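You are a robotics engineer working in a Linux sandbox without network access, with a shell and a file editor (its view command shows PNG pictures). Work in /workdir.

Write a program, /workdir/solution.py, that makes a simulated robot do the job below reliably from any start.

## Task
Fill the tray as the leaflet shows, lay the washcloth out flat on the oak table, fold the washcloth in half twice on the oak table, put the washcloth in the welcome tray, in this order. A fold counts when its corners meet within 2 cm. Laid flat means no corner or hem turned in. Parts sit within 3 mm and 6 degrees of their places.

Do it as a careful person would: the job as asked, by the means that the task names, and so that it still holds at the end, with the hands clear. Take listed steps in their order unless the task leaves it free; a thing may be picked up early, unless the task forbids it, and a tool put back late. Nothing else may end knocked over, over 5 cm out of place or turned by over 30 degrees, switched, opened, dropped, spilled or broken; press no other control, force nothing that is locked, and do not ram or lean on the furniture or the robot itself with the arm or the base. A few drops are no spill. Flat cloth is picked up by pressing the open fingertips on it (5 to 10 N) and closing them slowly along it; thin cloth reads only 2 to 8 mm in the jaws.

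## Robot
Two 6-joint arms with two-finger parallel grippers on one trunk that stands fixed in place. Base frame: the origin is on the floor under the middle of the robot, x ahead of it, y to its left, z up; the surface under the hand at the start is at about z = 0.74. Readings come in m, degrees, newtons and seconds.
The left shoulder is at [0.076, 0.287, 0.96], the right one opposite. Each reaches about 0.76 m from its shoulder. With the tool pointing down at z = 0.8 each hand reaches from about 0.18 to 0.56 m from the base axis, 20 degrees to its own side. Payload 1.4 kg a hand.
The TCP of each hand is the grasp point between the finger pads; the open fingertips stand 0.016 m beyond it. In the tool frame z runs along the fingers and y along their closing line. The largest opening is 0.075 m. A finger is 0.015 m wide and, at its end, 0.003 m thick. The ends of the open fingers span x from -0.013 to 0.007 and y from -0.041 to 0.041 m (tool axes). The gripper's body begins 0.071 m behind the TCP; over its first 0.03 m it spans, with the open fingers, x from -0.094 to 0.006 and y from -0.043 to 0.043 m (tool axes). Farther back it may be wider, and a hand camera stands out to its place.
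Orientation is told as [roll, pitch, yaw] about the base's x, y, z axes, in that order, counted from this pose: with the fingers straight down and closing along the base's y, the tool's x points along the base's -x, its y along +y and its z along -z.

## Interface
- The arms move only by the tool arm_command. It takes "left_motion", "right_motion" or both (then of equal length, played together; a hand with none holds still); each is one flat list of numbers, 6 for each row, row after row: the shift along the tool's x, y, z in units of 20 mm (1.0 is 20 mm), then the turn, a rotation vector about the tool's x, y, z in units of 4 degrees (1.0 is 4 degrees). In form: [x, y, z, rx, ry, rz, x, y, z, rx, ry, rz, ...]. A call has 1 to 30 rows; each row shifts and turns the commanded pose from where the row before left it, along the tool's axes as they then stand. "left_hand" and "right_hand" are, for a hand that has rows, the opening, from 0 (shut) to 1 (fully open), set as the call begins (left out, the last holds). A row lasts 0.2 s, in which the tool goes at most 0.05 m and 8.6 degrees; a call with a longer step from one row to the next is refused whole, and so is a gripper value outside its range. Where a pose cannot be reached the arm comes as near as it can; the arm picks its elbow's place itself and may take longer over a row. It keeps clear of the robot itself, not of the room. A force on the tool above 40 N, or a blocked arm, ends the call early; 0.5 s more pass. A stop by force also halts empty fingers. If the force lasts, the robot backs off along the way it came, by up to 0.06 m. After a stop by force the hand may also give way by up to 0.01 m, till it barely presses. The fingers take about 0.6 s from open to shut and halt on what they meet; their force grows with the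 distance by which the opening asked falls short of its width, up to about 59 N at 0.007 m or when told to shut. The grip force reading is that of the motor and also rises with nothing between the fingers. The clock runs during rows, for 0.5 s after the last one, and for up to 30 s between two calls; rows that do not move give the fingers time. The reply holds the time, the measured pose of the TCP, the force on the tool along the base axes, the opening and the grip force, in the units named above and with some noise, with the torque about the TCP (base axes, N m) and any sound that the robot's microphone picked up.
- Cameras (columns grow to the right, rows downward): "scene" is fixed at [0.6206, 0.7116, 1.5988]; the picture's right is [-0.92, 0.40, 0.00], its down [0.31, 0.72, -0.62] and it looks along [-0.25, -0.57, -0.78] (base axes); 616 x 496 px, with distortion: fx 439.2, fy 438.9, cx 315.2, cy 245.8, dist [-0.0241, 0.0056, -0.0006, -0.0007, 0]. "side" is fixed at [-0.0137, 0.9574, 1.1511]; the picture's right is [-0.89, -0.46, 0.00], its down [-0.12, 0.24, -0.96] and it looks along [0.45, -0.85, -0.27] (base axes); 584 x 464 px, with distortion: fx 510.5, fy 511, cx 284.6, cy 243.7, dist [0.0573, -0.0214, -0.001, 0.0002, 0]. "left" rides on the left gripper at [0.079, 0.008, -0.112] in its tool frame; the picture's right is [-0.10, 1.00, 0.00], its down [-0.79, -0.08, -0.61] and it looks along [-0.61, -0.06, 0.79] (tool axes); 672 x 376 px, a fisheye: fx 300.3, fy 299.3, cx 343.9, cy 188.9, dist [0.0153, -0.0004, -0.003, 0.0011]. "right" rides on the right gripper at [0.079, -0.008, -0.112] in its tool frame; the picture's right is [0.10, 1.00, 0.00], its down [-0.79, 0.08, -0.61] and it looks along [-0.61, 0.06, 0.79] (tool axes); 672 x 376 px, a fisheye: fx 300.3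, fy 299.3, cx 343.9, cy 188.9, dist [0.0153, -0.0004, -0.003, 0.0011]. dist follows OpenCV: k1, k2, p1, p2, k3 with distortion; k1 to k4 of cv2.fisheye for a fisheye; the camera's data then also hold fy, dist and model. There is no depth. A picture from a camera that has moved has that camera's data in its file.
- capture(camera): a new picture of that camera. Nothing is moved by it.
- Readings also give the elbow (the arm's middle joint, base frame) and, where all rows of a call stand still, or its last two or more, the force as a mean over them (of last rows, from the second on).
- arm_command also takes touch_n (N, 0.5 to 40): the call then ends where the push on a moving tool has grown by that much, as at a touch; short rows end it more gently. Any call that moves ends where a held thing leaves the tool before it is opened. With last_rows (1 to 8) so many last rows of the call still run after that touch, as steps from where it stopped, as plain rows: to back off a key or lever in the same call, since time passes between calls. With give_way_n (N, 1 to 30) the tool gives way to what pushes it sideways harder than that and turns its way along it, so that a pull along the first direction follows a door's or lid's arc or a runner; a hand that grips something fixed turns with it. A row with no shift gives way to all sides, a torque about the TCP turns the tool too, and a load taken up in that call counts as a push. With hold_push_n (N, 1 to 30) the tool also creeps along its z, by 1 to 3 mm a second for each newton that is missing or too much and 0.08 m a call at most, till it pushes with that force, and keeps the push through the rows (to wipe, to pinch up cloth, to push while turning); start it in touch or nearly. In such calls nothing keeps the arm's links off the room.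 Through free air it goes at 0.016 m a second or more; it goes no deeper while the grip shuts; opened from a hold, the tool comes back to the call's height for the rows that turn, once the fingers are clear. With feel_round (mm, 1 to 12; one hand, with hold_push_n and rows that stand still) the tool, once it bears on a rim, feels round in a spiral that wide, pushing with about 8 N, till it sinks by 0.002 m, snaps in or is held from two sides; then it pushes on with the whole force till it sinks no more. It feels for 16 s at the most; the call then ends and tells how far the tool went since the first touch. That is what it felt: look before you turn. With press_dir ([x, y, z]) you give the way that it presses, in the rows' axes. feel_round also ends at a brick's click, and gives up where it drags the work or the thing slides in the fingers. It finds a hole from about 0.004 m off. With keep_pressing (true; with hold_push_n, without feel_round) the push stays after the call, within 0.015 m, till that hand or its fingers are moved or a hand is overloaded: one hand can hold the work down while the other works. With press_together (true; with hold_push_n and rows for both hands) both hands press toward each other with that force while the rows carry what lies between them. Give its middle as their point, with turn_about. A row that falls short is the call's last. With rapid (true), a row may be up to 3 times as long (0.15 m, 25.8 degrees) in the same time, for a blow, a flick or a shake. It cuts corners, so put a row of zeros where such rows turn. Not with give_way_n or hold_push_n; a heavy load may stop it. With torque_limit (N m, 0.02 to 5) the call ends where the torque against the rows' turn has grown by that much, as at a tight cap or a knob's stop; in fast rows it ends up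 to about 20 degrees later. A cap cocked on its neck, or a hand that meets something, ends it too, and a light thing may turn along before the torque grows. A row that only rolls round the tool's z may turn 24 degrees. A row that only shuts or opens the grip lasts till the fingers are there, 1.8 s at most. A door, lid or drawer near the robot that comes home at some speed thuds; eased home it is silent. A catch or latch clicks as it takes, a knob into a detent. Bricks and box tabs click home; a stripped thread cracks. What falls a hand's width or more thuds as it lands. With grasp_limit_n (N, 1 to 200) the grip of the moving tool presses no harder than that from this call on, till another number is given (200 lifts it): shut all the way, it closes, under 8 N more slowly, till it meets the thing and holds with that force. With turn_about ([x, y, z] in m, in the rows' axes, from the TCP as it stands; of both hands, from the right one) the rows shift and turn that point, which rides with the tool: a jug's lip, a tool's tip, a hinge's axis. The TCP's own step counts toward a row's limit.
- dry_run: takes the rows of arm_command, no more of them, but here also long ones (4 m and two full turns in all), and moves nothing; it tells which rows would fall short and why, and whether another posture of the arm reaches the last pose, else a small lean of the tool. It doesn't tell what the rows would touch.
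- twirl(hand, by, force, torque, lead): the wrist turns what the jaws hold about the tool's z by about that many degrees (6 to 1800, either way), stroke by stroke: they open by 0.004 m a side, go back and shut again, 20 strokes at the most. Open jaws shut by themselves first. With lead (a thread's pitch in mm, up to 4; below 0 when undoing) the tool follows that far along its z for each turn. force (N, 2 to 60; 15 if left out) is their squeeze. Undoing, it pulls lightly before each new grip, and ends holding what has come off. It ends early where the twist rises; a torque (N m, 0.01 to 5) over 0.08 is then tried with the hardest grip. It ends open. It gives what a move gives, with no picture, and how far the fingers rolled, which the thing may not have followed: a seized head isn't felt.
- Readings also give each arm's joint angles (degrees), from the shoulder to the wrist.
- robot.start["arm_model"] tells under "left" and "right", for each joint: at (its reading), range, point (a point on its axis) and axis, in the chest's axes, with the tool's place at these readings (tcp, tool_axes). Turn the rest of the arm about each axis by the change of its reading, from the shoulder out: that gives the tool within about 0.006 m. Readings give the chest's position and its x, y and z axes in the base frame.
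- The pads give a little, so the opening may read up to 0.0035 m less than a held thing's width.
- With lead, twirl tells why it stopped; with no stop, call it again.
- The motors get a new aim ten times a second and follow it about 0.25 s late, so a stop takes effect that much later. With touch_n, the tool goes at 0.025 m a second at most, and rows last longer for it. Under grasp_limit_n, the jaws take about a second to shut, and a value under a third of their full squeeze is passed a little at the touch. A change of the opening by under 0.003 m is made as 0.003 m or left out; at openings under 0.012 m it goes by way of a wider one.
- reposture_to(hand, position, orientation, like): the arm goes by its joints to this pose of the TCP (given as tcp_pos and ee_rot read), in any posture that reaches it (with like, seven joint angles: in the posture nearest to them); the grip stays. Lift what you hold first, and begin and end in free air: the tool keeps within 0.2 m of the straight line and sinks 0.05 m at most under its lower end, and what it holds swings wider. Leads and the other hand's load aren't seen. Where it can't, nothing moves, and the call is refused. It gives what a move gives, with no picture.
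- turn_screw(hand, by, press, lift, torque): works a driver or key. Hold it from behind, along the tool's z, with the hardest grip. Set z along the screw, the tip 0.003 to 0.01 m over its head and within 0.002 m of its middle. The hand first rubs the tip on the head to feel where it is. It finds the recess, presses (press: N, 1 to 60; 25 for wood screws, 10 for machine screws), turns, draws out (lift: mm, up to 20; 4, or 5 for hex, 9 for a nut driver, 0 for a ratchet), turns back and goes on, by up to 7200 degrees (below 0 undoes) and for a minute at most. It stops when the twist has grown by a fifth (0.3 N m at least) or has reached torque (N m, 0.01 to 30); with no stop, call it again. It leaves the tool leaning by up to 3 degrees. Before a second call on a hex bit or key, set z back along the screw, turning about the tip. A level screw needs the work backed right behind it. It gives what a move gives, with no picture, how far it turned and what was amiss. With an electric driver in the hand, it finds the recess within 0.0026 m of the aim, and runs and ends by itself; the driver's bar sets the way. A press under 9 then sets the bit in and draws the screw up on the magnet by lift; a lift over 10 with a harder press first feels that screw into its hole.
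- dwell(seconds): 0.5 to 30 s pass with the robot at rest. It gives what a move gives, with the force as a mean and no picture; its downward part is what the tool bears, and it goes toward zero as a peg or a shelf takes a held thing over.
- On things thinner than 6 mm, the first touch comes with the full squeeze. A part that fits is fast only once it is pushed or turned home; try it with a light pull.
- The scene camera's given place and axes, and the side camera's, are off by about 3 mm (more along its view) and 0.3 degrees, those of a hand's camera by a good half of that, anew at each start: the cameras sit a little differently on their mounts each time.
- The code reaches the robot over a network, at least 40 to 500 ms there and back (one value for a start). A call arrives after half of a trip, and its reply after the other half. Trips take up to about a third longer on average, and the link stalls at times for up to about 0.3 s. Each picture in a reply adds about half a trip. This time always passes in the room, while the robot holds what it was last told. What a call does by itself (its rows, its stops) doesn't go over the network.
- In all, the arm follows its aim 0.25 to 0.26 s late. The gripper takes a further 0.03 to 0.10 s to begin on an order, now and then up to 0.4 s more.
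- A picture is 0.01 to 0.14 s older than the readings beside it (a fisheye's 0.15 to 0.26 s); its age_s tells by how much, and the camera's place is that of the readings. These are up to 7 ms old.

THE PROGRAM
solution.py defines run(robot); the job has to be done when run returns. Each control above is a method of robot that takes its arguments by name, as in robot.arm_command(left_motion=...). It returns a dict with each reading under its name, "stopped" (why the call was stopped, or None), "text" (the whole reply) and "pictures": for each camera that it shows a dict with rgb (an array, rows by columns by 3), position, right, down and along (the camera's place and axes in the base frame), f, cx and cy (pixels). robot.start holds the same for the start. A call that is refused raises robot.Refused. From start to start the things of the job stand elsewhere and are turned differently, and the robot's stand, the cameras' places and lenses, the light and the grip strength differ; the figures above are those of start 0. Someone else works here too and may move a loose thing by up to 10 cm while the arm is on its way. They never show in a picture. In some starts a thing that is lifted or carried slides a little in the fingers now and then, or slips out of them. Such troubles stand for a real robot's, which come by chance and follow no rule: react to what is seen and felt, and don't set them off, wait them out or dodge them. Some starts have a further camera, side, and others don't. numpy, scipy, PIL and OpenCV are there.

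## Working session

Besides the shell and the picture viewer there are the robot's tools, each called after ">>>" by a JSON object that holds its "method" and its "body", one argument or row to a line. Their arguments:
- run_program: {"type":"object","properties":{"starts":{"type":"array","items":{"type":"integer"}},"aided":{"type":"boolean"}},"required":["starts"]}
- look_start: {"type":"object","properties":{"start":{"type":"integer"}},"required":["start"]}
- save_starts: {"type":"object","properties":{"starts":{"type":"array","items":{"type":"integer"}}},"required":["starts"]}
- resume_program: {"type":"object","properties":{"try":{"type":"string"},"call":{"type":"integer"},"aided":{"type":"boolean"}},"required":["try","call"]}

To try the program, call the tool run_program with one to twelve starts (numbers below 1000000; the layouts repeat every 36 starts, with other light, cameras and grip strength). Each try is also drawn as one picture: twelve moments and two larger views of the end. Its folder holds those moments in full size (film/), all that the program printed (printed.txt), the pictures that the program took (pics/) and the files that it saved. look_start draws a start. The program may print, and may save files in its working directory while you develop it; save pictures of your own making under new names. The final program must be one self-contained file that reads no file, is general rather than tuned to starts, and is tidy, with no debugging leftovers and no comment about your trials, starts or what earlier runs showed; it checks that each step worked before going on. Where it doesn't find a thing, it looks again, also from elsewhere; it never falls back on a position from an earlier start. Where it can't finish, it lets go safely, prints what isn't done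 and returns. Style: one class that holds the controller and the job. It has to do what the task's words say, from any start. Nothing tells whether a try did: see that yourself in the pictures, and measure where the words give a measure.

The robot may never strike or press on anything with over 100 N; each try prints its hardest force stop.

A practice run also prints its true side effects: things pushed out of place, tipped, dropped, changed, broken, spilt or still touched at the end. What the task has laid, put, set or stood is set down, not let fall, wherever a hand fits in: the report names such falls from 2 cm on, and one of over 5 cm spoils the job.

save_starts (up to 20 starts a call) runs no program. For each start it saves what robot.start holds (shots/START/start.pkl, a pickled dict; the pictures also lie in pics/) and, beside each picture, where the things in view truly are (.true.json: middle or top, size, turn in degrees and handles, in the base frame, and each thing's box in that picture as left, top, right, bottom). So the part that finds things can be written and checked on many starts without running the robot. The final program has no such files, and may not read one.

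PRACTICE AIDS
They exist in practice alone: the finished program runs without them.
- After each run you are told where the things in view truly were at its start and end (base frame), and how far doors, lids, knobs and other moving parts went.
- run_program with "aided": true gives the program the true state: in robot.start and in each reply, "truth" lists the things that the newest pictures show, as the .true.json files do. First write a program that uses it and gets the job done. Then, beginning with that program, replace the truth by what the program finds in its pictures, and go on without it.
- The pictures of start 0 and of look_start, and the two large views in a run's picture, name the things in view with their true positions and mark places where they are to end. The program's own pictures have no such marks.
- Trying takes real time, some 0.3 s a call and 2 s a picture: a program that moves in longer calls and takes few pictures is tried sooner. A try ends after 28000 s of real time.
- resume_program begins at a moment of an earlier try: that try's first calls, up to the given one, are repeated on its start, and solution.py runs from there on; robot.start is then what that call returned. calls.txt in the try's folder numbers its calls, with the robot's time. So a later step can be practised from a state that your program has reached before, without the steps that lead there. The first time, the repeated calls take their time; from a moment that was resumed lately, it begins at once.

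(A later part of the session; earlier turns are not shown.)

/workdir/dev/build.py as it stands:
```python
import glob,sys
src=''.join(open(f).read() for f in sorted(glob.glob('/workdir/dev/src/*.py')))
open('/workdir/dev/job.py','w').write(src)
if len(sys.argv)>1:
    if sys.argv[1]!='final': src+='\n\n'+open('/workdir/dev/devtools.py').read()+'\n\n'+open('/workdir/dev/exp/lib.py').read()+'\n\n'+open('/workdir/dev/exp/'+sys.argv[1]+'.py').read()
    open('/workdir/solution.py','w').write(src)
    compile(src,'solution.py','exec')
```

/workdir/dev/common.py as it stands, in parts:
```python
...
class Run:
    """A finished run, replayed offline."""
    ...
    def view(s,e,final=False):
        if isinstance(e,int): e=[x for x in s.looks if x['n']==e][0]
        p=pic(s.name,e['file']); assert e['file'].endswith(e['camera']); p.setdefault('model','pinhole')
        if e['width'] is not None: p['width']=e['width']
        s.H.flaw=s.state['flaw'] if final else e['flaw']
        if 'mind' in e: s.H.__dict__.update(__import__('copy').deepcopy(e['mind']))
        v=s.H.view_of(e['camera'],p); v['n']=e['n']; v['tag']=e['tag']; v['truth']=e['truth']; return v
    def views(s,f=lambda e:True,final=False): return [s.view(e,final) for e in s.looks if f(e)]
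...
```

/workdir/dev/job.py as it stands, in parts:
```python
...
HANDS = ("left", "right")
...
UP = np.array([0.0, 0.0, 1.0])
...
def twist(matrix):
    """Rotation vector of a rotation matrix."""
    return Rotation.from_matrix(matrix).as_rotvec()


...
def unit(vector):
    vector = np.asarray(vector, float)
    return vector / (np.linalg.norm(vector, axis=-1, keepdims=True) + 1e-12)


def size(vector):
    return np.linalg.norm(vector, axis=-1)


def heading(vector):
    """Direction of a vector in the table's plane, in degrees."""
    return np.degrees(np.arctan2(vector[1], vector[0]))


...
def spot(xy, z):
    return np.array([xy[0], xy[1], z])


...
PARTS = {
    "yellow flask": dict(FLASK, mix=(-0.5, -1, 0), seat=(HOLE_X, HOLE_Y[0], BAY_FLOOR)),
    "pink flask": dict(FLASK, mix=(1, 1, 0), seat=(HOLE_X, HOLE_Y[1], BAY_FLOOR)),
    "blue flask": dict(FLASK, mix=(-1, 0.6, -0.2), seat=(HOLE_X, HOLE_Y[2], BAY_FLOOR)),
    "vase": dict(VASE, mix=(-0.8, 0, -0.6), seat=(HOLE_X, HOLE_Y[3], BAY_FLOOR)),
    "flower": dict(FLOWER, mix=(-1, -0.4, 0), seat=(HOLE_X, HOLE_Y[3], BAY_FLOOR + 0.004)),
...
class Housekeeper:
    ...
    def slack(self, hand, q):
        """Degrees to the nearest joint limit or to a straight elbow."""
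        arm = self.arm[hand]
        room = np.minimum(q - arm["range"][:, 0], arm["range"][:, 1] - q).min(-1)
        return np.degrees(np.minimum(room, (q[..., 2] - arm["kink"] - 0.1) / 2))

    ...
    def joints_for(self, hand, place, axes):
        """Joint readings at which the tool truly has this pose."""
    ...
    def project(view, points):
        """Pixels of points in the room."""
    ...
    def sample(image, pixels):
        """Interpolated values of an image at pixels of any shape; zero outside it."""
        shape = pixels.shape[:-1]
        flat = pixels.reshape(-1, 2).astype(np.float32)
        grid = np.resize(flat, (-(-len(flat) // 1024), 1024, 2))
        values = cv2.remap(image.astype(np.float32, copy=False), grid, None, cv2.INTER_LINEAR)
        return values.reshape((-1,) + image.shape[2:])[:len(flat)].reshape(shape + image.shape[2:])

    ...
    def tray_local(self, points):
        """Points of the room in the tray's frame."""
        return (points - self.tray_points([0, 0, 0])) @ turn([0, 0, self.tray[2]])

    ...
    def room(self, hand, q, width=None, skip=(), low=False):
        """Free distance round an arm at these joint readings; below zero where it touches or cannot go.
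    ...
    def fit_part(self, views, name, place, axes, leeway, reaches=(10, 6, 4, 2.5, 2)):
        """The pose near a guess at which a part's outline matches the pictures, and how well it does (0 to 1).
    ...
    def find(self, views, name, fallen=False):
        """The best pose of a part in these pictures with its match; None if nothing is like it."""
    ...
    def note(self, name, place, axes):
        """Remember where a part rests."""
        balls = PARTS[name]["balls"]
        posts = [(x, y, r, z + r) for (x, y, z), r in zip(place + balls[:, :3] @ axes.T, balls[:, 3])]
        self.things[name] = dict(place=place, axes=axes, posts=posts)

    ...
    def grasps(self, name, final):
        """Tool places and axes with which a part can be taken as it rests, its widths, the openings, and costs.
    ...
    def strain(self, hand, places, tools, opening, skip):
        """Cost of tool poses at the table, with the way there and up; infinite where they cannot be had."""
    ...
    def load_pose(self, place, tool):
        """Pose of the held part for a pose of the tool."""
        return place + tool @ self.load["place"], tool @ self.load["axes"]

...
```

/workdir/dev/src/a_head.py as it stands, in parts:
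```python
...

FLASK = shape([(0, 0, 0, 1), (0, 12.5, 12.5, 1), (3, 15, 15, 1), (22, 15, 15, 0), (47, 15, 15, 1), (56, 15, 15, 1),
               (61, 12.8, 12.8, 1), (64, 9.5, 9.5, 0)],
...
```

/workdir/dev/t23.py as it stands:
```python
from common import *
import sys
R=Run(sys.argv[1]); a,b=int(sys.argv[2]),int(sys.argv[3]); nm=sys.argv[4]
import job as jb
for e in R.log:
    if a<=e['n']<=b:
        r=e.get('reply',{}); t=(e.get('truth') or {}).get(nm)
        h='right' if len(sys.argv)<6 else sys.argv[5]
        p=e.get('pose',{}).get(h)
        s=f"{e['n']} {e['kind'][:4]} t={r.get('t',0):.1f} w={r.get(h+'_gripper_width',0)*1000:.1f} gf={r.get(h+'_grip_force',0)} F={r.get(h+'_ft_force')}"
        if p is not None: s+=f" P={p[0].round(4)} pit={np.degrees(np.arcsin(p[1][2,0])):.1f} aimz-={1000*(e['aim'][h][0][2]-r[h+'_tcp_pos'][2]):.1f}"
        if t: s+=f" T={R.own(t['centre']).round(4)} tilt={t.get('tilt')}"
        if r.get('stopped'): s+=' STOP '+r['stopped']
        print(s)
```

View /workdir/v/a.png

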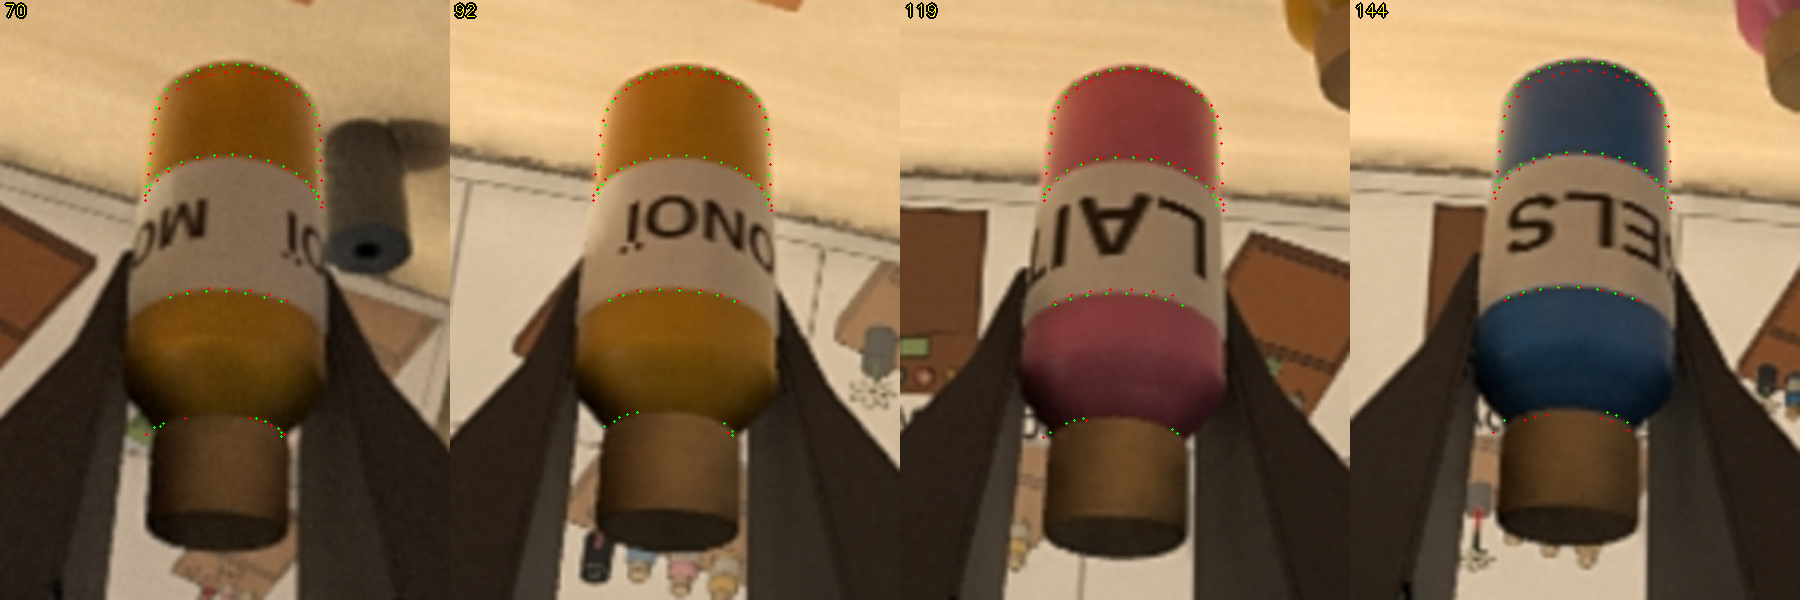

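```bash
cd /workdir/dev; cat > t25.py <<'E'
from common import *
import job as jb
from job import *
S=[]
for a in "018_start0:66,70,92 018_start5:88,92,115,119,140,144".split():
    run,ns=a.split(':'); R=Run(run); H=R.H
    for n in ns.split(','):
        v=R.view(int(n)); 
        if H.load: name=H.load['name']; p,a=H.load_pose(*v['tool'])
        else:
            name=v['tag'][5:]; p,a=H.things[name]['place'],H.things[name]['axes']
        S.append((H,v,name,p,a,H.tray))
def prof(v,H,name,p,a):
    # colour transitions along the line facing the camera, and widths
    to=unit(spot(v['place']-p,0)); z=np.arange(-6,70,.1)/1000
    px=H.project(v,p+to*.015+z[:,None]*UP); im=cv2.GaussianBlur(v['rgb'].astype(np.float32),(0,0),.6)
    c=H.sample(im,px); g=size(np.gradient(c,axis=0)); g=ndimage.gaussian_filter1d(g,2)
    out=[z[(z>lo)&(z<hi)][g[(z>lo)&(z<hi)].argmax()]*1000 for lo,hi in((-.005,.006),(.018,.027),(.043,.051))]
    side=np.cross(UP,to); W=[]
    for h in (.006,.012,.019,.026,.032):
        r=np.arange(.012,.018,.00005); w=[]
        for s in (-1,1):
            c=H.sample(im,H.project(v,p+h*UP+s*r[:,None]*side)); g=ndimage.gaussian_filter1d(size(np.gradient(c,axis=0)),3); w.append(r[g.argmax()]*1000)
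        W.append(np.mean(w))
    return np.array(out),np.array(W)
for H,v,name,p,a,tray in S:
    print(v['n'],name[:4],*prof(v,H,name,p,a))
E
python3 t25.py
```

```text
66 yell [-0.4 23.5 48.2] [14.45  14.65  15.075 15.375 16.325]
70 yell [ 0.3 22.2 47.3] [15.35  15.325 15.925 14.05  17.6  ]
92 pink [ 0.7 22.8 47.7] [14.825 13.075 15.275 15.85  16.175]
88 yell [ 0.7 22.6 47. ] [15.75  14.825 15.175 15.3   15.275]
92 yell [ 0.9 22.9 47.3] [14.4   14.55  15.2   12.475 15.725]
115 pink [-2.6 23.3 47.4] [15.425 14.95  15.3   13.575 12.275]
119 pink [ 1.5 23.6 48. ] [14.85  14.525 14.925 14.1   16.025]
140 blue [ 1.5 23.4 47.8] [14.7   14.875 15.15  15.325 16.25 ]
144 blue [-0.1 22.3 47. ] [15.2   14.775 15.3   15.525 15.95 ]
```

```bash
cd /workdir/dev; sed -i 's/FLASK = shape(\[(0, 0, 0, 1), (0, 12.5, 12.5, 1), (3, 15, 15, 1), (22, 15, 15, 0)/FLASK = shape([(0, 0, 0, 1), (0, 14.5, 14.5, 1), (0.6, 15, 15, 1), (22.4, 15, 15, 0)/' src/a_head.py; python3 build.py; python3 t23.py 018_start5 168 197 "bud vase" | grep -v capt | cut -c1-200;  python3 t24.py 018_start5:172,182,188,321,324,329,337,343
```

```text
169 arm_ t=227.7 w=29.1 gf=23.7 F=[-4.9, 1.0, -0.2] P=[ 0.571 -0.428  0.803] pit=-24.2 aimz-=7.9 T=[ 0.567 -0.429  0.789] tilt=1
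170 arm_ t=229.3 w=29.1 gf=23.6 F=[-2.7, 1.0, -2.2] P=[ 0.573 -0.427  0.876] pit=-24.0 aimz-=10.0 T=[ 0.569 -0.43   0.862] tilt=1
171 arm_ t=230.8 w=29.1 gf=23.3 F=[5.7, -1.0, -0.6] P=[ 0.609 -0.343  0.883] pit=-24.9 aimz-=0.6 T=[ 0.608 -0.347  0.869] tilt=0
174 arm_ t=232.8 w=29.1 gf=23.3 F=[-6.1, 0.1, -0.3] P=[ 0.611 -0.342  0.824] pit=-24.8 aimz-=0.3 T=[ 0.609 -0.347  0.811] tilt=0
176 arm_ t=234.2 w=29.1 gf=23.5 F=[2.5, -1.6, -0.3] P=[ 0.607 -0.341  0.803] pit=-23.7 aimz-=-0.1 T=[ 0.605 -0.346  0.79 ] tilt=1
177 arm_ t=235.2 w=29.1 gf=23.3 F=[-2.1, 0.2, 0.3] P=[ 0.607 -0.342  0.802] pit=-23.6 aimz-=1.1 T=[ 0.605 -0.346  0.789] tilt=2
178 arm_ t=236.2 w=29.1 gf=23.1 F=[-2.2, 0.8, -0.2] P=[ 0.609 -0.342  0.802] pit=-23.7 aimz-=2.2 T=[ 0.607 -0.346  0.789] tilt=2
179 arm_ t=237.2 w=29.1 gf=23.6 F=[-0.9, -0.4, -1.1] P=[ 0.609 -0.342  0.802] pit=-23.6 aimz-=3.1 T=[ 0.606 -0.346  0.789] tilt=2
180 arm_ t=238.2 w=29.1 gf=22.6 F=[-0.4, 0.1, -0.9] P=[ 0.609 -0.341  0.802] pit=-23.6 aimz-=3.8 T=[ 0.606 -0.345  0.789] tilt=2
181 arm_ t=239.9 w=29.1 gf=23.4 F=[0.6, -0.1, 1.2] P=[ 0.61  -0.341  0.799] pit=-23.8 aimz-=-4.6 T=[ 0.607 -0.345  0.786] tilt=1
183 arm_ t=241.1 w=29.1 gf=23.6 F=[-0.1, -0.9, -2.7] P=[ 0.607 -0.342  0.8  ] pit=-23.3 aimz-=8.6 T=[ 0.604 -0.345  0.786] tilt=2
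185 arm_ t=242.2 w=29.1 gf=23.6 F=[-0.4, -1.1, -1.3] P=[ 0.602 -0.343  0.802] pit=-21.9 aimz-=3.0 T=[ 0.599 -0.344  0.789] tilt=3
186 arm_ t=243.4 w=29.1 gf=22.6 F=[6.6, -0.3, -1.1] P=[ 0.603 -0.342  0.806] pit=-22.1 aimz-=2.3 T=[ 0.6   -0.344  0.792] tilt=3
187 arm_ t=245.1 w=29.1 gf=22.3 F=[0.9, 0.7, 0.6] P=[ 0.604 -0.343  0.799] pit=-22.3 aimz-=-4.0 T=[ 0.601 -0.345  0.786] tilt=3
189 arm_ t=246.3 w=28.9 gf=22.4 F=[1.9, -0.2, 2.4] P=[ 0.608 -0.343  0.797] pit=-23.3 aimz-=-11.7 T=[ 0.604 -0.345  0.785] tilt=8
190 arm_ t=247.3 w=28.6 gf=21.7 F=[2.0, 0.7, 3.4] P=[ 0.612 -0.341  0.795] pit=-24.4 aimz-=-17.0 T=[ 0.608 -0.344  0.783] tilt=15
191 arm_ t=248.3 w=28.6 gf=20.3 F=[2.3, -0.1, 3.3] P=[ 0.614 -0.343  0.794] pit=-24.8 aimz-=-21.3 T=[ 0.609 -0.344  0.782] tilt=17
192 arm_ t=249.1 w=28.6 gf=20.3 F=[-3.3, 0.6, 1.5] P=[ 0.616 -0.341  0.793] pit=-25.9 aimz-=-5.8 T=[ 0.612 -0.345  0.781] tilt=17
193 arm_ t=250.2 w=37.6 gf=0.1 F=[1.3, 0.2, 0.6] P=[ 0.614 -0.343  0.79 ] pit=-25.6 aimz-=-2.6 T=[ 0.615 -0.345  0.773] tilt=50
194 arm_ t=251.6 w=37.6 gf=0.0 F=[6.4, -0.6, -0.3] P=[ 0.597 -0.343  0.826] pit=-25.0 aimz-=4.6 T=[ 0.615 -0.345  0.773] tilt=50
196 arm_ t=252.8 w=37.6 gf=0.1 F=[-0.5, 0.0, -1.9] P=[ 0.595 -0.343  0.854] pit=-24.3 aimz-=6.3 T=[ 0.615 -0.345  0.773] tilt=50
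197 arm_ t=256.5 w=74.5 gf=0.1 F=[-0.7, 0.9, -0.5] P=[ 0.552 -0.428  1.009] pit=29.7 aimz-=2.8 T=[ 0.615 -0.345  0.773] tilt=50
```

View /workdir/v/a.png

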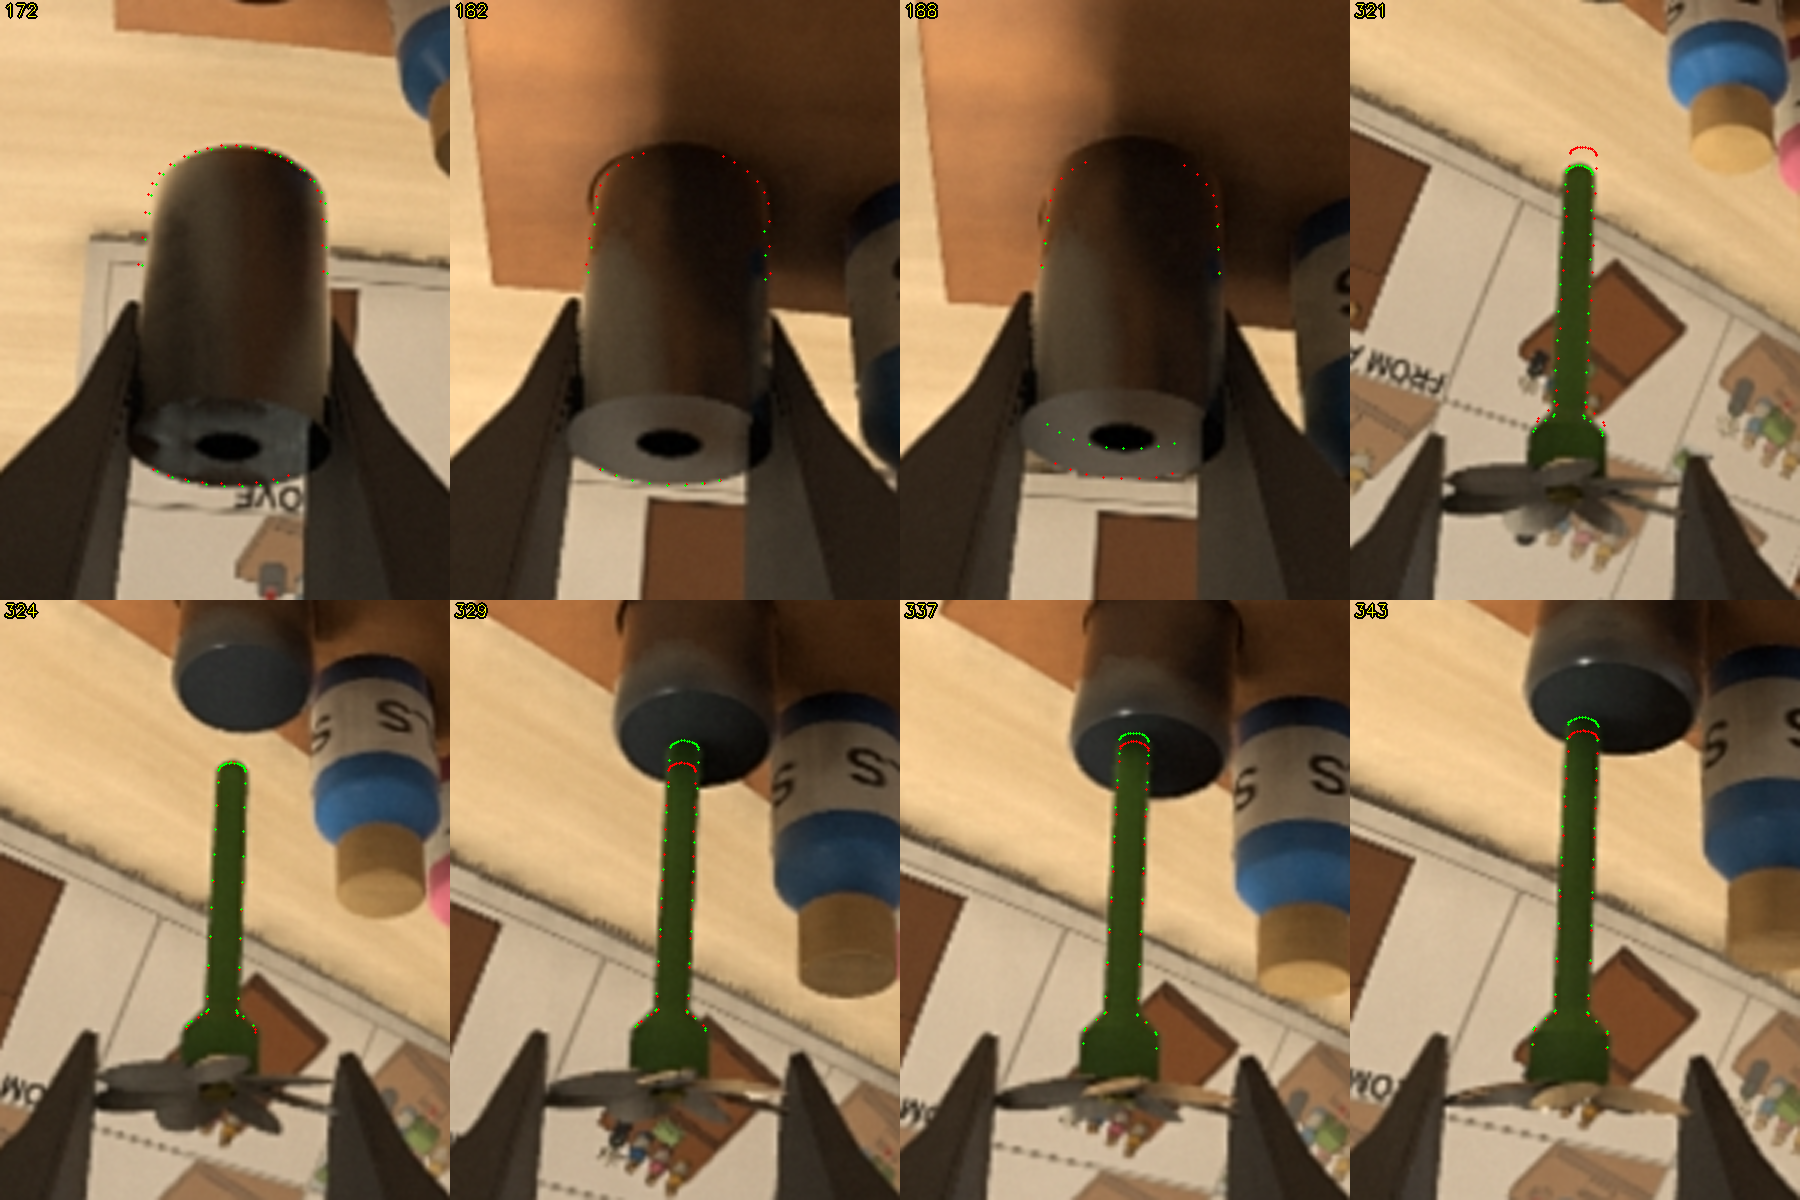

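```bash
cd /workdir/dev; python3 - <<'E'
from common import *
R=Run('018_start5')
T={}
for e in R.log:
    T.update(e.get('truth') or {})
    if e['n'] in (100,125,153,171,174,180,181,186,187,302,304):
        nm={100:'monoi flask',125:'lotion flask',153:'bath salts flask'}.get(e['n'],'bud vase')
        t=T['welcome tray']; print(e['n'],nm,np.round((np.array(T[nm]['centre'])-t['centre'])*1000,1),T[nm]['tilt'],t['centre'],t['yaw'], e['mind']['tray'] if 'mind' in e else '', (R.H.tray_local(e['pose']['right'][0]+e['pose']['right'][1]@e['mind']['load']['place'])*1000).round(1) if 'mind' in e else '')
print(T['bud vase']); print(T['tiare flower']); print(T['guest soap']); print(T['welcome tray'])
E
cat /workdir/runs/018_start5/printed.txt | tail -20 | cut -c1-400; ls /workdir/runs/018_start5 /workdir/runs/018_start5/film
```

```text
100 monoi flask [115.  68.  51.] 6 [0.48, -0.275, 0.751] -90.0 [ 0.486 -0.273  0.   ] [120.5  71.8  17.5]
125 lotion flask [114.  23.  51.] 7 [0.48, -0.275, 0.751] -90.0 [ 0.486 -0.272  0.005] [120.2  27.   17.4]
153 bath salts flask [114. -25.  51.] 8 [0.48, -0.275, 0.751] -90.0 [ 0.487 -0.273 -0.001] [122.  -22.9  17.2]
171 bud vase [121. -72. 118.] 0 [0.48, -0.275, 0.751] -90.0 [ 0.487 -0.273 -0.001] [120.8 -69.6 105.4]
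174 bud vase [122. -72.  60.] 0 [0.48, -0.275, 0.751] -90.0 [ 0.488 -0.274  0.005] [122.1 -68.1  46.8]
180 bud vase [119. -70.  38.] 2 [0.48, -0.275, 0.751] -90.0 [ 0.486 -0.271  0.001] [120.1 -66.1  25. ]
181 bud vase [120. -70.  35.] 1 [0.48, -0.275, 0.751] -90.0 [ 0.486 -0.271  0.001] [121.1 -65.9  21.3]
186 bud vase [113. -69.  41.] 3 [0.48, -0.275, 0.751] -90.0 [ 0.487 -0.273  0.002] [118.6 -67.5  26.1]
187 bud vase [114. -70.  35.] 3 [0.48, -0.275, 0.751] -90.0 [ 0.487 -0.273  0.002] [119.2 -68.3  19.4]
302 bud vase [123. -71.  28.] 177 [0.48, -0.274, 0.751] -90.0 [ 0.487 -0.271 -0.004] [121.5 -66.   15.4]
304 bud vase [123. -70.  20.] 177 [0.48, -0.274, 0.751] -90.0 [ 0.487 -0.271 -0.004] [124.3 -66.5   6.8]
{'name': 'bud vase', 'centre': [0.602, -0.344, 0.77], 'size': [0.03, 0.03, 0.048], 'yaw': 168.0, 'tilt': 180, 'foot_top_z': [0.746, 0.794]}
{'name': 'tiare flower', 'centre': [0.71, -0.306, 0.759], 'size': [0.042, 0.042, 0.067], 'yaw': 101.0, 'tilt': 87, 'foot_top_z': [0.731, 0.786]}
{'name': 'guest soap', 'centre': [0.373, -0.343, 0.758], 'size': [0.052, 0.032, 0.024], 'yaw': 135.0, 'tilt': 0, 'foot_top_z': [0.746, 0.77]}
{'name': 'welcome tray', 'centre': [0.48, -0.274, 0.751], 'size': [0.21, 0.3, 0.022], 'yaw': -90.0, 'tilt': 0, 'foot_top_z': [0.74, 0.762]}
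Traceback (most recent call last):
  File "solution.py", line 1575, in run
    experiment(keeper)
    ~~~~~~~~~~^^^^^^^^
  File "solution.py", line 1625, in experiment
    H.fill_tray()
    ~~~~~~~~~~~^^
  File "solution.py", line 1428, in fill_tray
    self.fill(name)
    ~~~~~~~~~^^^^^^
  File "solution.py", line 1421, in fill
    raise RuntimeError(f"the {name} is not in its place")
RuntimeError: the flower is not in its place

cpu 56.4 t 691.6 calls 464
/workdir/runs/018_start5:
calls.txt
film
film.png
log.pkl
notes.txt
pics
printed.txt
solution.py

/workdir/runs/018_start5/film:
00_0s.png
01_25s.png
02_67s.png
03_91s.png
04_130s.png
05_162s.png
06_226s.png
07_285s.png
08_393s.png
09_490s.png
10_645s.png
11_692s.png
```

```bash
cd /workdir/dev; python3 - <<'E'
from common import *
from job import *
R=Run('018_start0'); H=R.H
e=[e for e in R.log if e['n']==105][0]; H.__dict__.update(e['mind'])
e=[e for e in R.log if 'mind' in e and 'pink flask' in e['mind']['things'] and e['n']>100]
print(len(e))
vs=R.views(lambda e:e['tag']=='search pink flask')[:2]
f=H.find(vs,'pink flask',True); print(f, heading(f[1][:,2]))
H.note('pink flask',*f[:2])
print({k:v['place'] for k,v in H.things.items()}, np.degrees(H.arm['right']['range']).T)
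pl,tl,w,o,c=H.grasps('pink flask',False)
for h in HANDS:
    q=H.joints_for(h,pl,tl); s=H.slack(h,q); r=H.room(h,q,0.05,['pink flask','arm'],low=True); st=H.strain(h,pl,tl,o,['pink flask'])
    for k in range(0,len(pl),2):
        if s[k]>-5: print(h,np.degrees(np.arcsin(tl[k,2,0])).round(),heading(np.cross(tl[k,:,1],UP)).round(),np.degrees(q[k]).round(),s[k].round(),r[k].round(3),c[k].round(2),st[k].round(2))
E
```

```text
0
(array([ 0.235, -0.336,  0.755]), array([[ 0.002,  0.067, -0.998],
       [ 0.   , -0.998, -0.067],
       [-1.   ,  0.   , -0.002]]), 0.8543272033205125) -176.15786526571551
{'blue flask': array([ 0.303, -0.349,  0.741]), 'vase': array([ 0.579, -0.019,  0.741]), 'soap': array([ 0.595, -0.246,  0.74 ]), 'block': array([0.564, 0.049, 0.74 ]), 'flower': array([ 0.312, -0.19 ,  0.748]), 'yellow flask': array([ 0.492, -0.111,  0.746]), 'pink flask': array([ 0.235, -0.336,  0.755])} [[-148.  -88.    2.  -88.    2. -118.]
 [ 173.  118.  175.   88.  178.  118.]]
left -45.0 -176.0 [  71.   88.   14.   91.   46. -112.] -3.0 -0.046 0.33 inf
left -35.0 -176.0 [  73.   87.   14.   87.   55. -106.] -3.0 -0.044 0.26 inf
left -25.0 -176.0 [  76.   86.   14.   84.   64. -102.] -3.0 -0.044 0.18 inf
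left -15.0 -176.0 [ 78.  85.  14.  81.  74. -99.] -3.0 -0.044 0.4 inf
left -5.0 -176.0 [ 81.  85.  14.  79.  84. -96.] -3.0 -0.044 0.58 inf
left 5.0 -176.0 [ 84.  86.  14.  78.  94. -93.] -3.0 -0.055 0.75 inf
left 15.0 -176.0 [ 86.  87.  14.  77. 104. -91.] -3.0 -0.063 0.9 inf
left 25.0 -176.0 [ 88.  89.  14.  77. 114. -88.] -3.0 -0.071 1.01 inf
left 35.0 -176.0 [ 90.  91.  14.  77. 124. -85.] -3.0 -0.083 1.1 inf
left 45.0 -176.0 [ 92.  93.  14.  78. 134. -82.] -3.0 -0.093 1.37 inf
left -50.0 4.0 [ 88.  88.  14.  78. 140.  92.] -3.0 -0.118 0.42 inf
left -40.0 4.0 [ 85.  87.  14.  77. 130.  88.] -3.0 -0.119 0.29 inf
left -30.0 4.0 [ 83.  86.  14.  76. 119.  86.] -3.0 -0.116 0.23 inf
left -20.0 4.0 [ 80.  85.  14.  77. 109.  83.] -3.0 -0.093 0.29 inf
left -10.0 4.0 [78. 85. 14. 77. 99. 81.] -3.0 -0.072 0.49 inf
left -0.0 4.0 [75. 86. 14. 78. 89. 78.] -3.0 -0.053 0.67 inf
left 10.0 4.0 [72. 87. 14. 80. 79. 75.] -3.0 -0.044 0.83 inf
left 20.0 4.0 [70. 88. 14. 82. 70. 73.] -3.0 -0.044 0.96 inf
left 30.0 4.0 [68. 90. 14. 84. 61. 69.] -3.0 -0.044 1.06 inf
left 40.0 4.0 [67. 92. 14. 88. 52. 65.] -3.0 -0.044 1.24 inf
right 45.0 -176.0 [-113.   53.  176.  -27.   48.   52.] -1.0 -0.098 1.37 inf
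right -20.0 4.0 [-21.  -9. 174.  -5.  79. -25.] 1.0 -0.083 0.29 inf
right -10.0 4.0 [-16.  -1. 165.   4.  84. -22.] 10.0 -0.062 0.49 inf
right -0.0 4.0 [-13.   9. 157.  13.  87. -19.] 18.0 -0.044 0.67 inf
right 10.0 4.0 [-11.  18. 148.  22.  90. -16.] 27.0 -0.03 0.83 inf
right 20.0 4.0 [ -9.  28. 139.  31.  91. -14.] 36.0 -0.015 0.96 inf
right 30.0 4.0 [ -8.  38. 130.  40.  93. -12.] 45.0 -0.026 1.06 inf
right 40.0 4.0 [ -7.  47. 121.  50.  94. -10.] 38.0 -0.027 1.24 inf
```

```bash
cd /workdir/dev; cat > t26.py <<'E'
from common import *
from job import *
for a in "018_start0:49,70 018_start5:48,70,92,119,144,172,227,254,275,295,321".split():
    run,ns=a.split(':'); R=Run(run); H=R.H
    for n in ns.split(','):
        v=R.view(int(n)); H.now={h+'_gripper_width':v['width'] for h in HANDS}
        was=dict(H.load); load=H.load; place,tool=v['tool']
        out=[]
        for mode in (0,1):
            p,a=H.load_pose(place,tool)
            if mode==0: lee=np.kron(np.eye(2), tool) * [0.005, 0.001, 0.005, 0.02, 0.12, 0.02]
            else:
                piv=p+a@PARTS[load['name']]['balls'][:,:3].mean(0)
                lee=np.kron(np.eye(2), tool) * [0.001, 0.0007, 0.001, 0.01, 0.05, 0.01]
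                lee[:3,3:]=np.cross(lee[3:,3:].T,piv-place).T
                lee=np.c_[lee,[0,0,0.005,0,0,0]]
            f,ax,m=H.fit_part([v],load['name'],p,a,lee,(20,12,6,4,2.5,2))
            out+=[((f-p)@tool*1000).round(1),np.degrees(twist(ax@a.T)@tool).round(1),round(m,2)]
        t=[t for k,t in v['truth'].items() if load['name'].split()[-1] in k and 'block' not in k and ('flask' not in k or {'y':'mono','p':'loti','b':'bath'}[load['name'][0]] in k)]
        print(n,load['name'][:6],*out,'tilt est',np.degrees(np.arccos(a[2,2])).round(1),np.degrees(np.arccos(ax[2,2])).round(1),'true',t[0]['tilt'] if t else None)
E
python3 t26.py
```

```text
49 flower [ 0.1 -0.1 -1. ] [-0.   1.  -0.1] 1.0 [-0.1 -0.1 -0.4] [-0.   0.3 -0. ] 1.0 tilt est 75.2 75.5 true 76
70 yellow [-0.7 -0.3  3.6] [ 0.3  2.4 -0.2] 0.77 [ 0.1 -0.4 -0.4] [ 0.1  0.3 -0. ] 0.78 tilt est 0.1 0.3 true 0
48 soap [ 1.4 -0.9 -2.4] [ 0.1 -0.2 -0.8] 0.97 [-0.3 -0.1  0.4] [ 0.2 -2.1 -0.3] 0.9 tilt est 0.8 1.3 true 1
70 flower [ 0.7 -1.9 -1.5] [-0.4  0.5 -0.7] 1.0 [ 0.1 -1.8 -0.4] [-0.   0.3 -0.4] 1.0 tilt est 74.7 75.0 true 73
92 yellow [-1.   0.2  2.2] [-0.   0.5  0. ] 0.85 [-0.6 -0.1  0.1] [ 0.  -0.6 -0. ] 0.86 tilt est 0.3 0.3 true 0
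119 pink f [-1.4 -0.5  2.5] [ 0.1  0.9 -0. ] 0.88 [-0.9 -0.7 -0.2] [ 0.2 -0.5 -0.1] 0.9 tilt est 0.5 0.4 true 0
144 blue f [-0.5 -0.3  4.1] [ 0.4  2.1 -0.2] 0.88 [ 0.2 -0.5  0.5] [ 0.1  0.2 -0.1] 0.89 tilt est 0.2 0.4 true 0
172 vase [-0.   0.7 -0.6] [-0.1 -0.4  0.1] 0.79 [ 0.1  0.6 -0.6] [-0.1  0.3  0.1] 0.8 tilt est 0.3 0.6 true 0
227 vase [-6.1 -1.4 -2.6] [ 0.3 -0.8  0.4] 0.42 [-8.9 -0.   1.2] [ 0.  -5.2  0.1] 0.22 tilt est 6.0 10.4 true 135
254 vase [-8.  -2.3  6.9] [-0.5  6.2 -1.2] 0.59 [-3.8 -2.6 -6.6] [-0.2  9.9 -0.6] 0.46 tilt est 89.8 99.7 true 90
275 vase [-0.4 -0.8  1.4] [ 0.4 -0.   0.5] 0.99 [ 4.3 -0.1  7. ] [-0.2  9.4 -0.1] 0.92 tilt est 5.7 3.9 true 174
295 vase [-0.7 -0.4  0.6] [ 0.1 -1.9 -0.1] 0.79 [-0.5 -0.3  0.5] [ 0.1 -0.9 -0. ] 0.79 tilt est 0.2 0.8 true 180
321 flower [-3.6 -0.3 -0.4] [-0.1 -4.7  0. ] 0.99 [-3.7 -0.3  1.3] [ 0.1 -2.8 -0.1] 0.99 tilt est 0.3 3.1 true 1
```

```bash
cd /workdir/dev; cat t20.py; python3 t20.py 2>&1 | cut -c1-200 | tail -40
```

```text
from common import *; from job import *
import time
from t19 import NAMES
for i in range(36):
    H=job(i);T=truth(i); t=np.array(T['welcome tray top']['top'][:2])+[.047,0]; H.tray=np.r_[t,0]; H.backdrop=t[0]+.34
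    for n,tn in NAMES.items():
        if tn not in T: continue
        c=np.array(T[tn]['centre']); A=turn([0,0,np.radians(T[tn]['yaw'])])
        if n=='flower' and T[tn]['tilt']>10:
            A=turn([0,0,np.radians(T[tn]['yaw']-95)])@turn([0,np.radians(75),0]); H.note(n,c-.0335*A[:,2],A)
        else: H.note(n,spot(c,TABLE),A)
    s=f'{i:2d}'; t0=time.time()
    order=list(NAMES)[:-1]
    def do(n,earlier):
        s=''
        for k in range(4):
            p=H.choose(n,earlier)
            if earlier and (p is None or p['final']): return s and f' {n[:4]}:'+s+('?' if p is None else '')
            if p is None: return s+'FAIL'
            if p['final']: return s+f"{p['hand'][0]}{p['cost']:.1f} p{np.degrees(np.arcsin(p['then'][2,0])):.0f} y{heading(-p['then'][:,0]):.0f}"
            s+=f"{p['hand'][0]}{p['cost']:.1f}>"; H.note(n,p['place'],p['axes'])
        return s+'LOOP'
    for k in range(5,0,-1): s+=do(order[k],order[:k])
    for n in order:
        r=do(n,()); H.note(n,*H.seat(n))
        if n in order[3:] or 'FAIL' in r or '>' in r: s+=' | '+r
    print(s,flush=True)
 0 soap:r2.3> flow:r2.7> | r0.9 p-35 y2 | r2.2 p-40 y40 | r1.2 p-15 y-0
 1 flow:l3.3> | r0.8 p-30 y4 | r1.4 p-40 y40 | r0.9 p-25 y-0
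 2 flow:r2.2> | r0.7 p-25 y-4 | r1.5 p-40 y40 | r0.7 p-25 y-0
 3 flow:r2.2> | r0.6 p-25 y-4 | r1.4 p-40 y40 | r1.6 p-40 y-0
 4 flow:l2.1> | r1.0 p-40 y14 | r1.3 p-40 y40 | r0.7 p-25 y-0
 5 soap:r2.6> flow:l2.9> | r0.6 p-25 y3 | r3.8 p-65 y-0 | r0.6 p-25 y-0
 6 flow:l2.6> | r0.7 p-30 y-2 | r1.4 p-40 y40 | r1.0 p-25 y-0
 7 flow:l2.2> | r0.7 p-25 y-4 | r1.6 p-40 y40 | r0.9 p-25 y-0
 8 flow:l2.0> | r0.5 p-25 y-0 | r1.4 p-40 y40 | r0.9 p-35 y-0
 9 flow:r2.7> | r0.6 p-25 y3 | r1.4 p-40 y40 | r1.2 p-20 y-0
10 flow:r3.2> | r0.8 p-30 y5 | r1.5 p-40 y40 | r1.0 p-20 y-0
11 soap:r2.2> flow:r3.3> | r1.0 p-40 y16 | r1.5 p-40 y40 | r1.4 p-15 y-0
12 flow:l2.4> | r1.5 p-40 y12 | r1.2 p-35 y40 | r1.0 p-30 y-0
13 flow:l3.1> | r0.6 p-25 y2 | r1.4 p-40 y40 | r1.4 p-40 y-0
14 flow:l2.2> vase:l1.6> | r0.6 p-20 y-2 | r1.3 p-40 y40 | r2.5 p-45 y-0
15 flow:r2.4> | r0.7 p-25 y-4 | r1.5 p-40 y40 | r1.8 p-25 y-0
16 flow:r3.5> | r0.7 p-30 y-2 | r1.4 p-40 y40 | r1.0 p-40 y-0
17 flow:r2.5> | r0.7 p-25 y-5 | r1.4 p-40 y40 | r0.9 p-25 y-0
18 flow:r2.7> | r0.8 p-30 y5 | r1.5 p-40 y40 | r1.7 p-40 y-0
19 flow:l2.0> | r0.6 p-20 y-3 | r1.3 p-40 y40 | r1.0 p-25 y-0
20 flow:l2.4> | r0.8 p-30 y3 | r1.3 p-40 y40 | r1.1 p-30 y-0
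21 flow:l3.4> | r0.8 p-30 y-0 | r1.1 p-35 y40 | r1.1 p-25 y-0
22 soap:r3.8> flow:r3.9> | r0.6 p-25 y3 | r1.4 p-40 y40 | r0.7 p-25 y-0
23 flow:r2.3> | r0.7 p-25 y-5 | r1.5 p-40 y40 | r0.9 p-25 y-0
24 soap:r3.7> flow:r4.0> | r0.6 p-25 y1 | r1.3 p-40 y40 | r0.7 p-25 y-0
25 flow:l2.1> | r0.8 p-25 y4 | r1.5 p-40 y40 | r2.1 p-20 y-0
26 soap:r3.0> flow:l2.2> | r0.5 p-25 y-0 | r1.4 p-40 y40 | r0.7 p-25 y-0
27 | r1.0 p-40 y14 | r1.3 p-35 y40 | r1.0 p-25 y0
28 flow:r5.9> | r0.8 p-30 y4 | r1.5 p-40 y40 | r1.5 p-45 y-0
29 flow:l2.6> | r1.3 p-40 y13 | r1.4 p-40 y40 | r0.8 p-25 y-0
30 soap:r2.8> flow:l10.7>r2.7> | r0.6 p-25 y-3 | r3.8 p-65 y-0 | r0.7 p-25 y-0
31 soap:r3.7> flow:r4.1> | r0.9 p-40 y18 | r1.4 p-35 y40 | r0.6 p-25 y-0
32 soap:l2.4> | r1.0 p-40 y17 | r1.0 p-30 y33 | r1.2 p-15 y0
33 flow:l3.3> | r0.9 p-35 y3 | r1.4 p-40 y40 | r1.0 p-25 y-0
34 soap:r2.5> flow:r3.6> | r0.8 p-30 y3 | r2.1 p-45 y50 | r0.6 p-25 y-0
35 soap:r2.4> | r0.7 p-25 y4 | FAIL | r0.7 p-25 y-0
```

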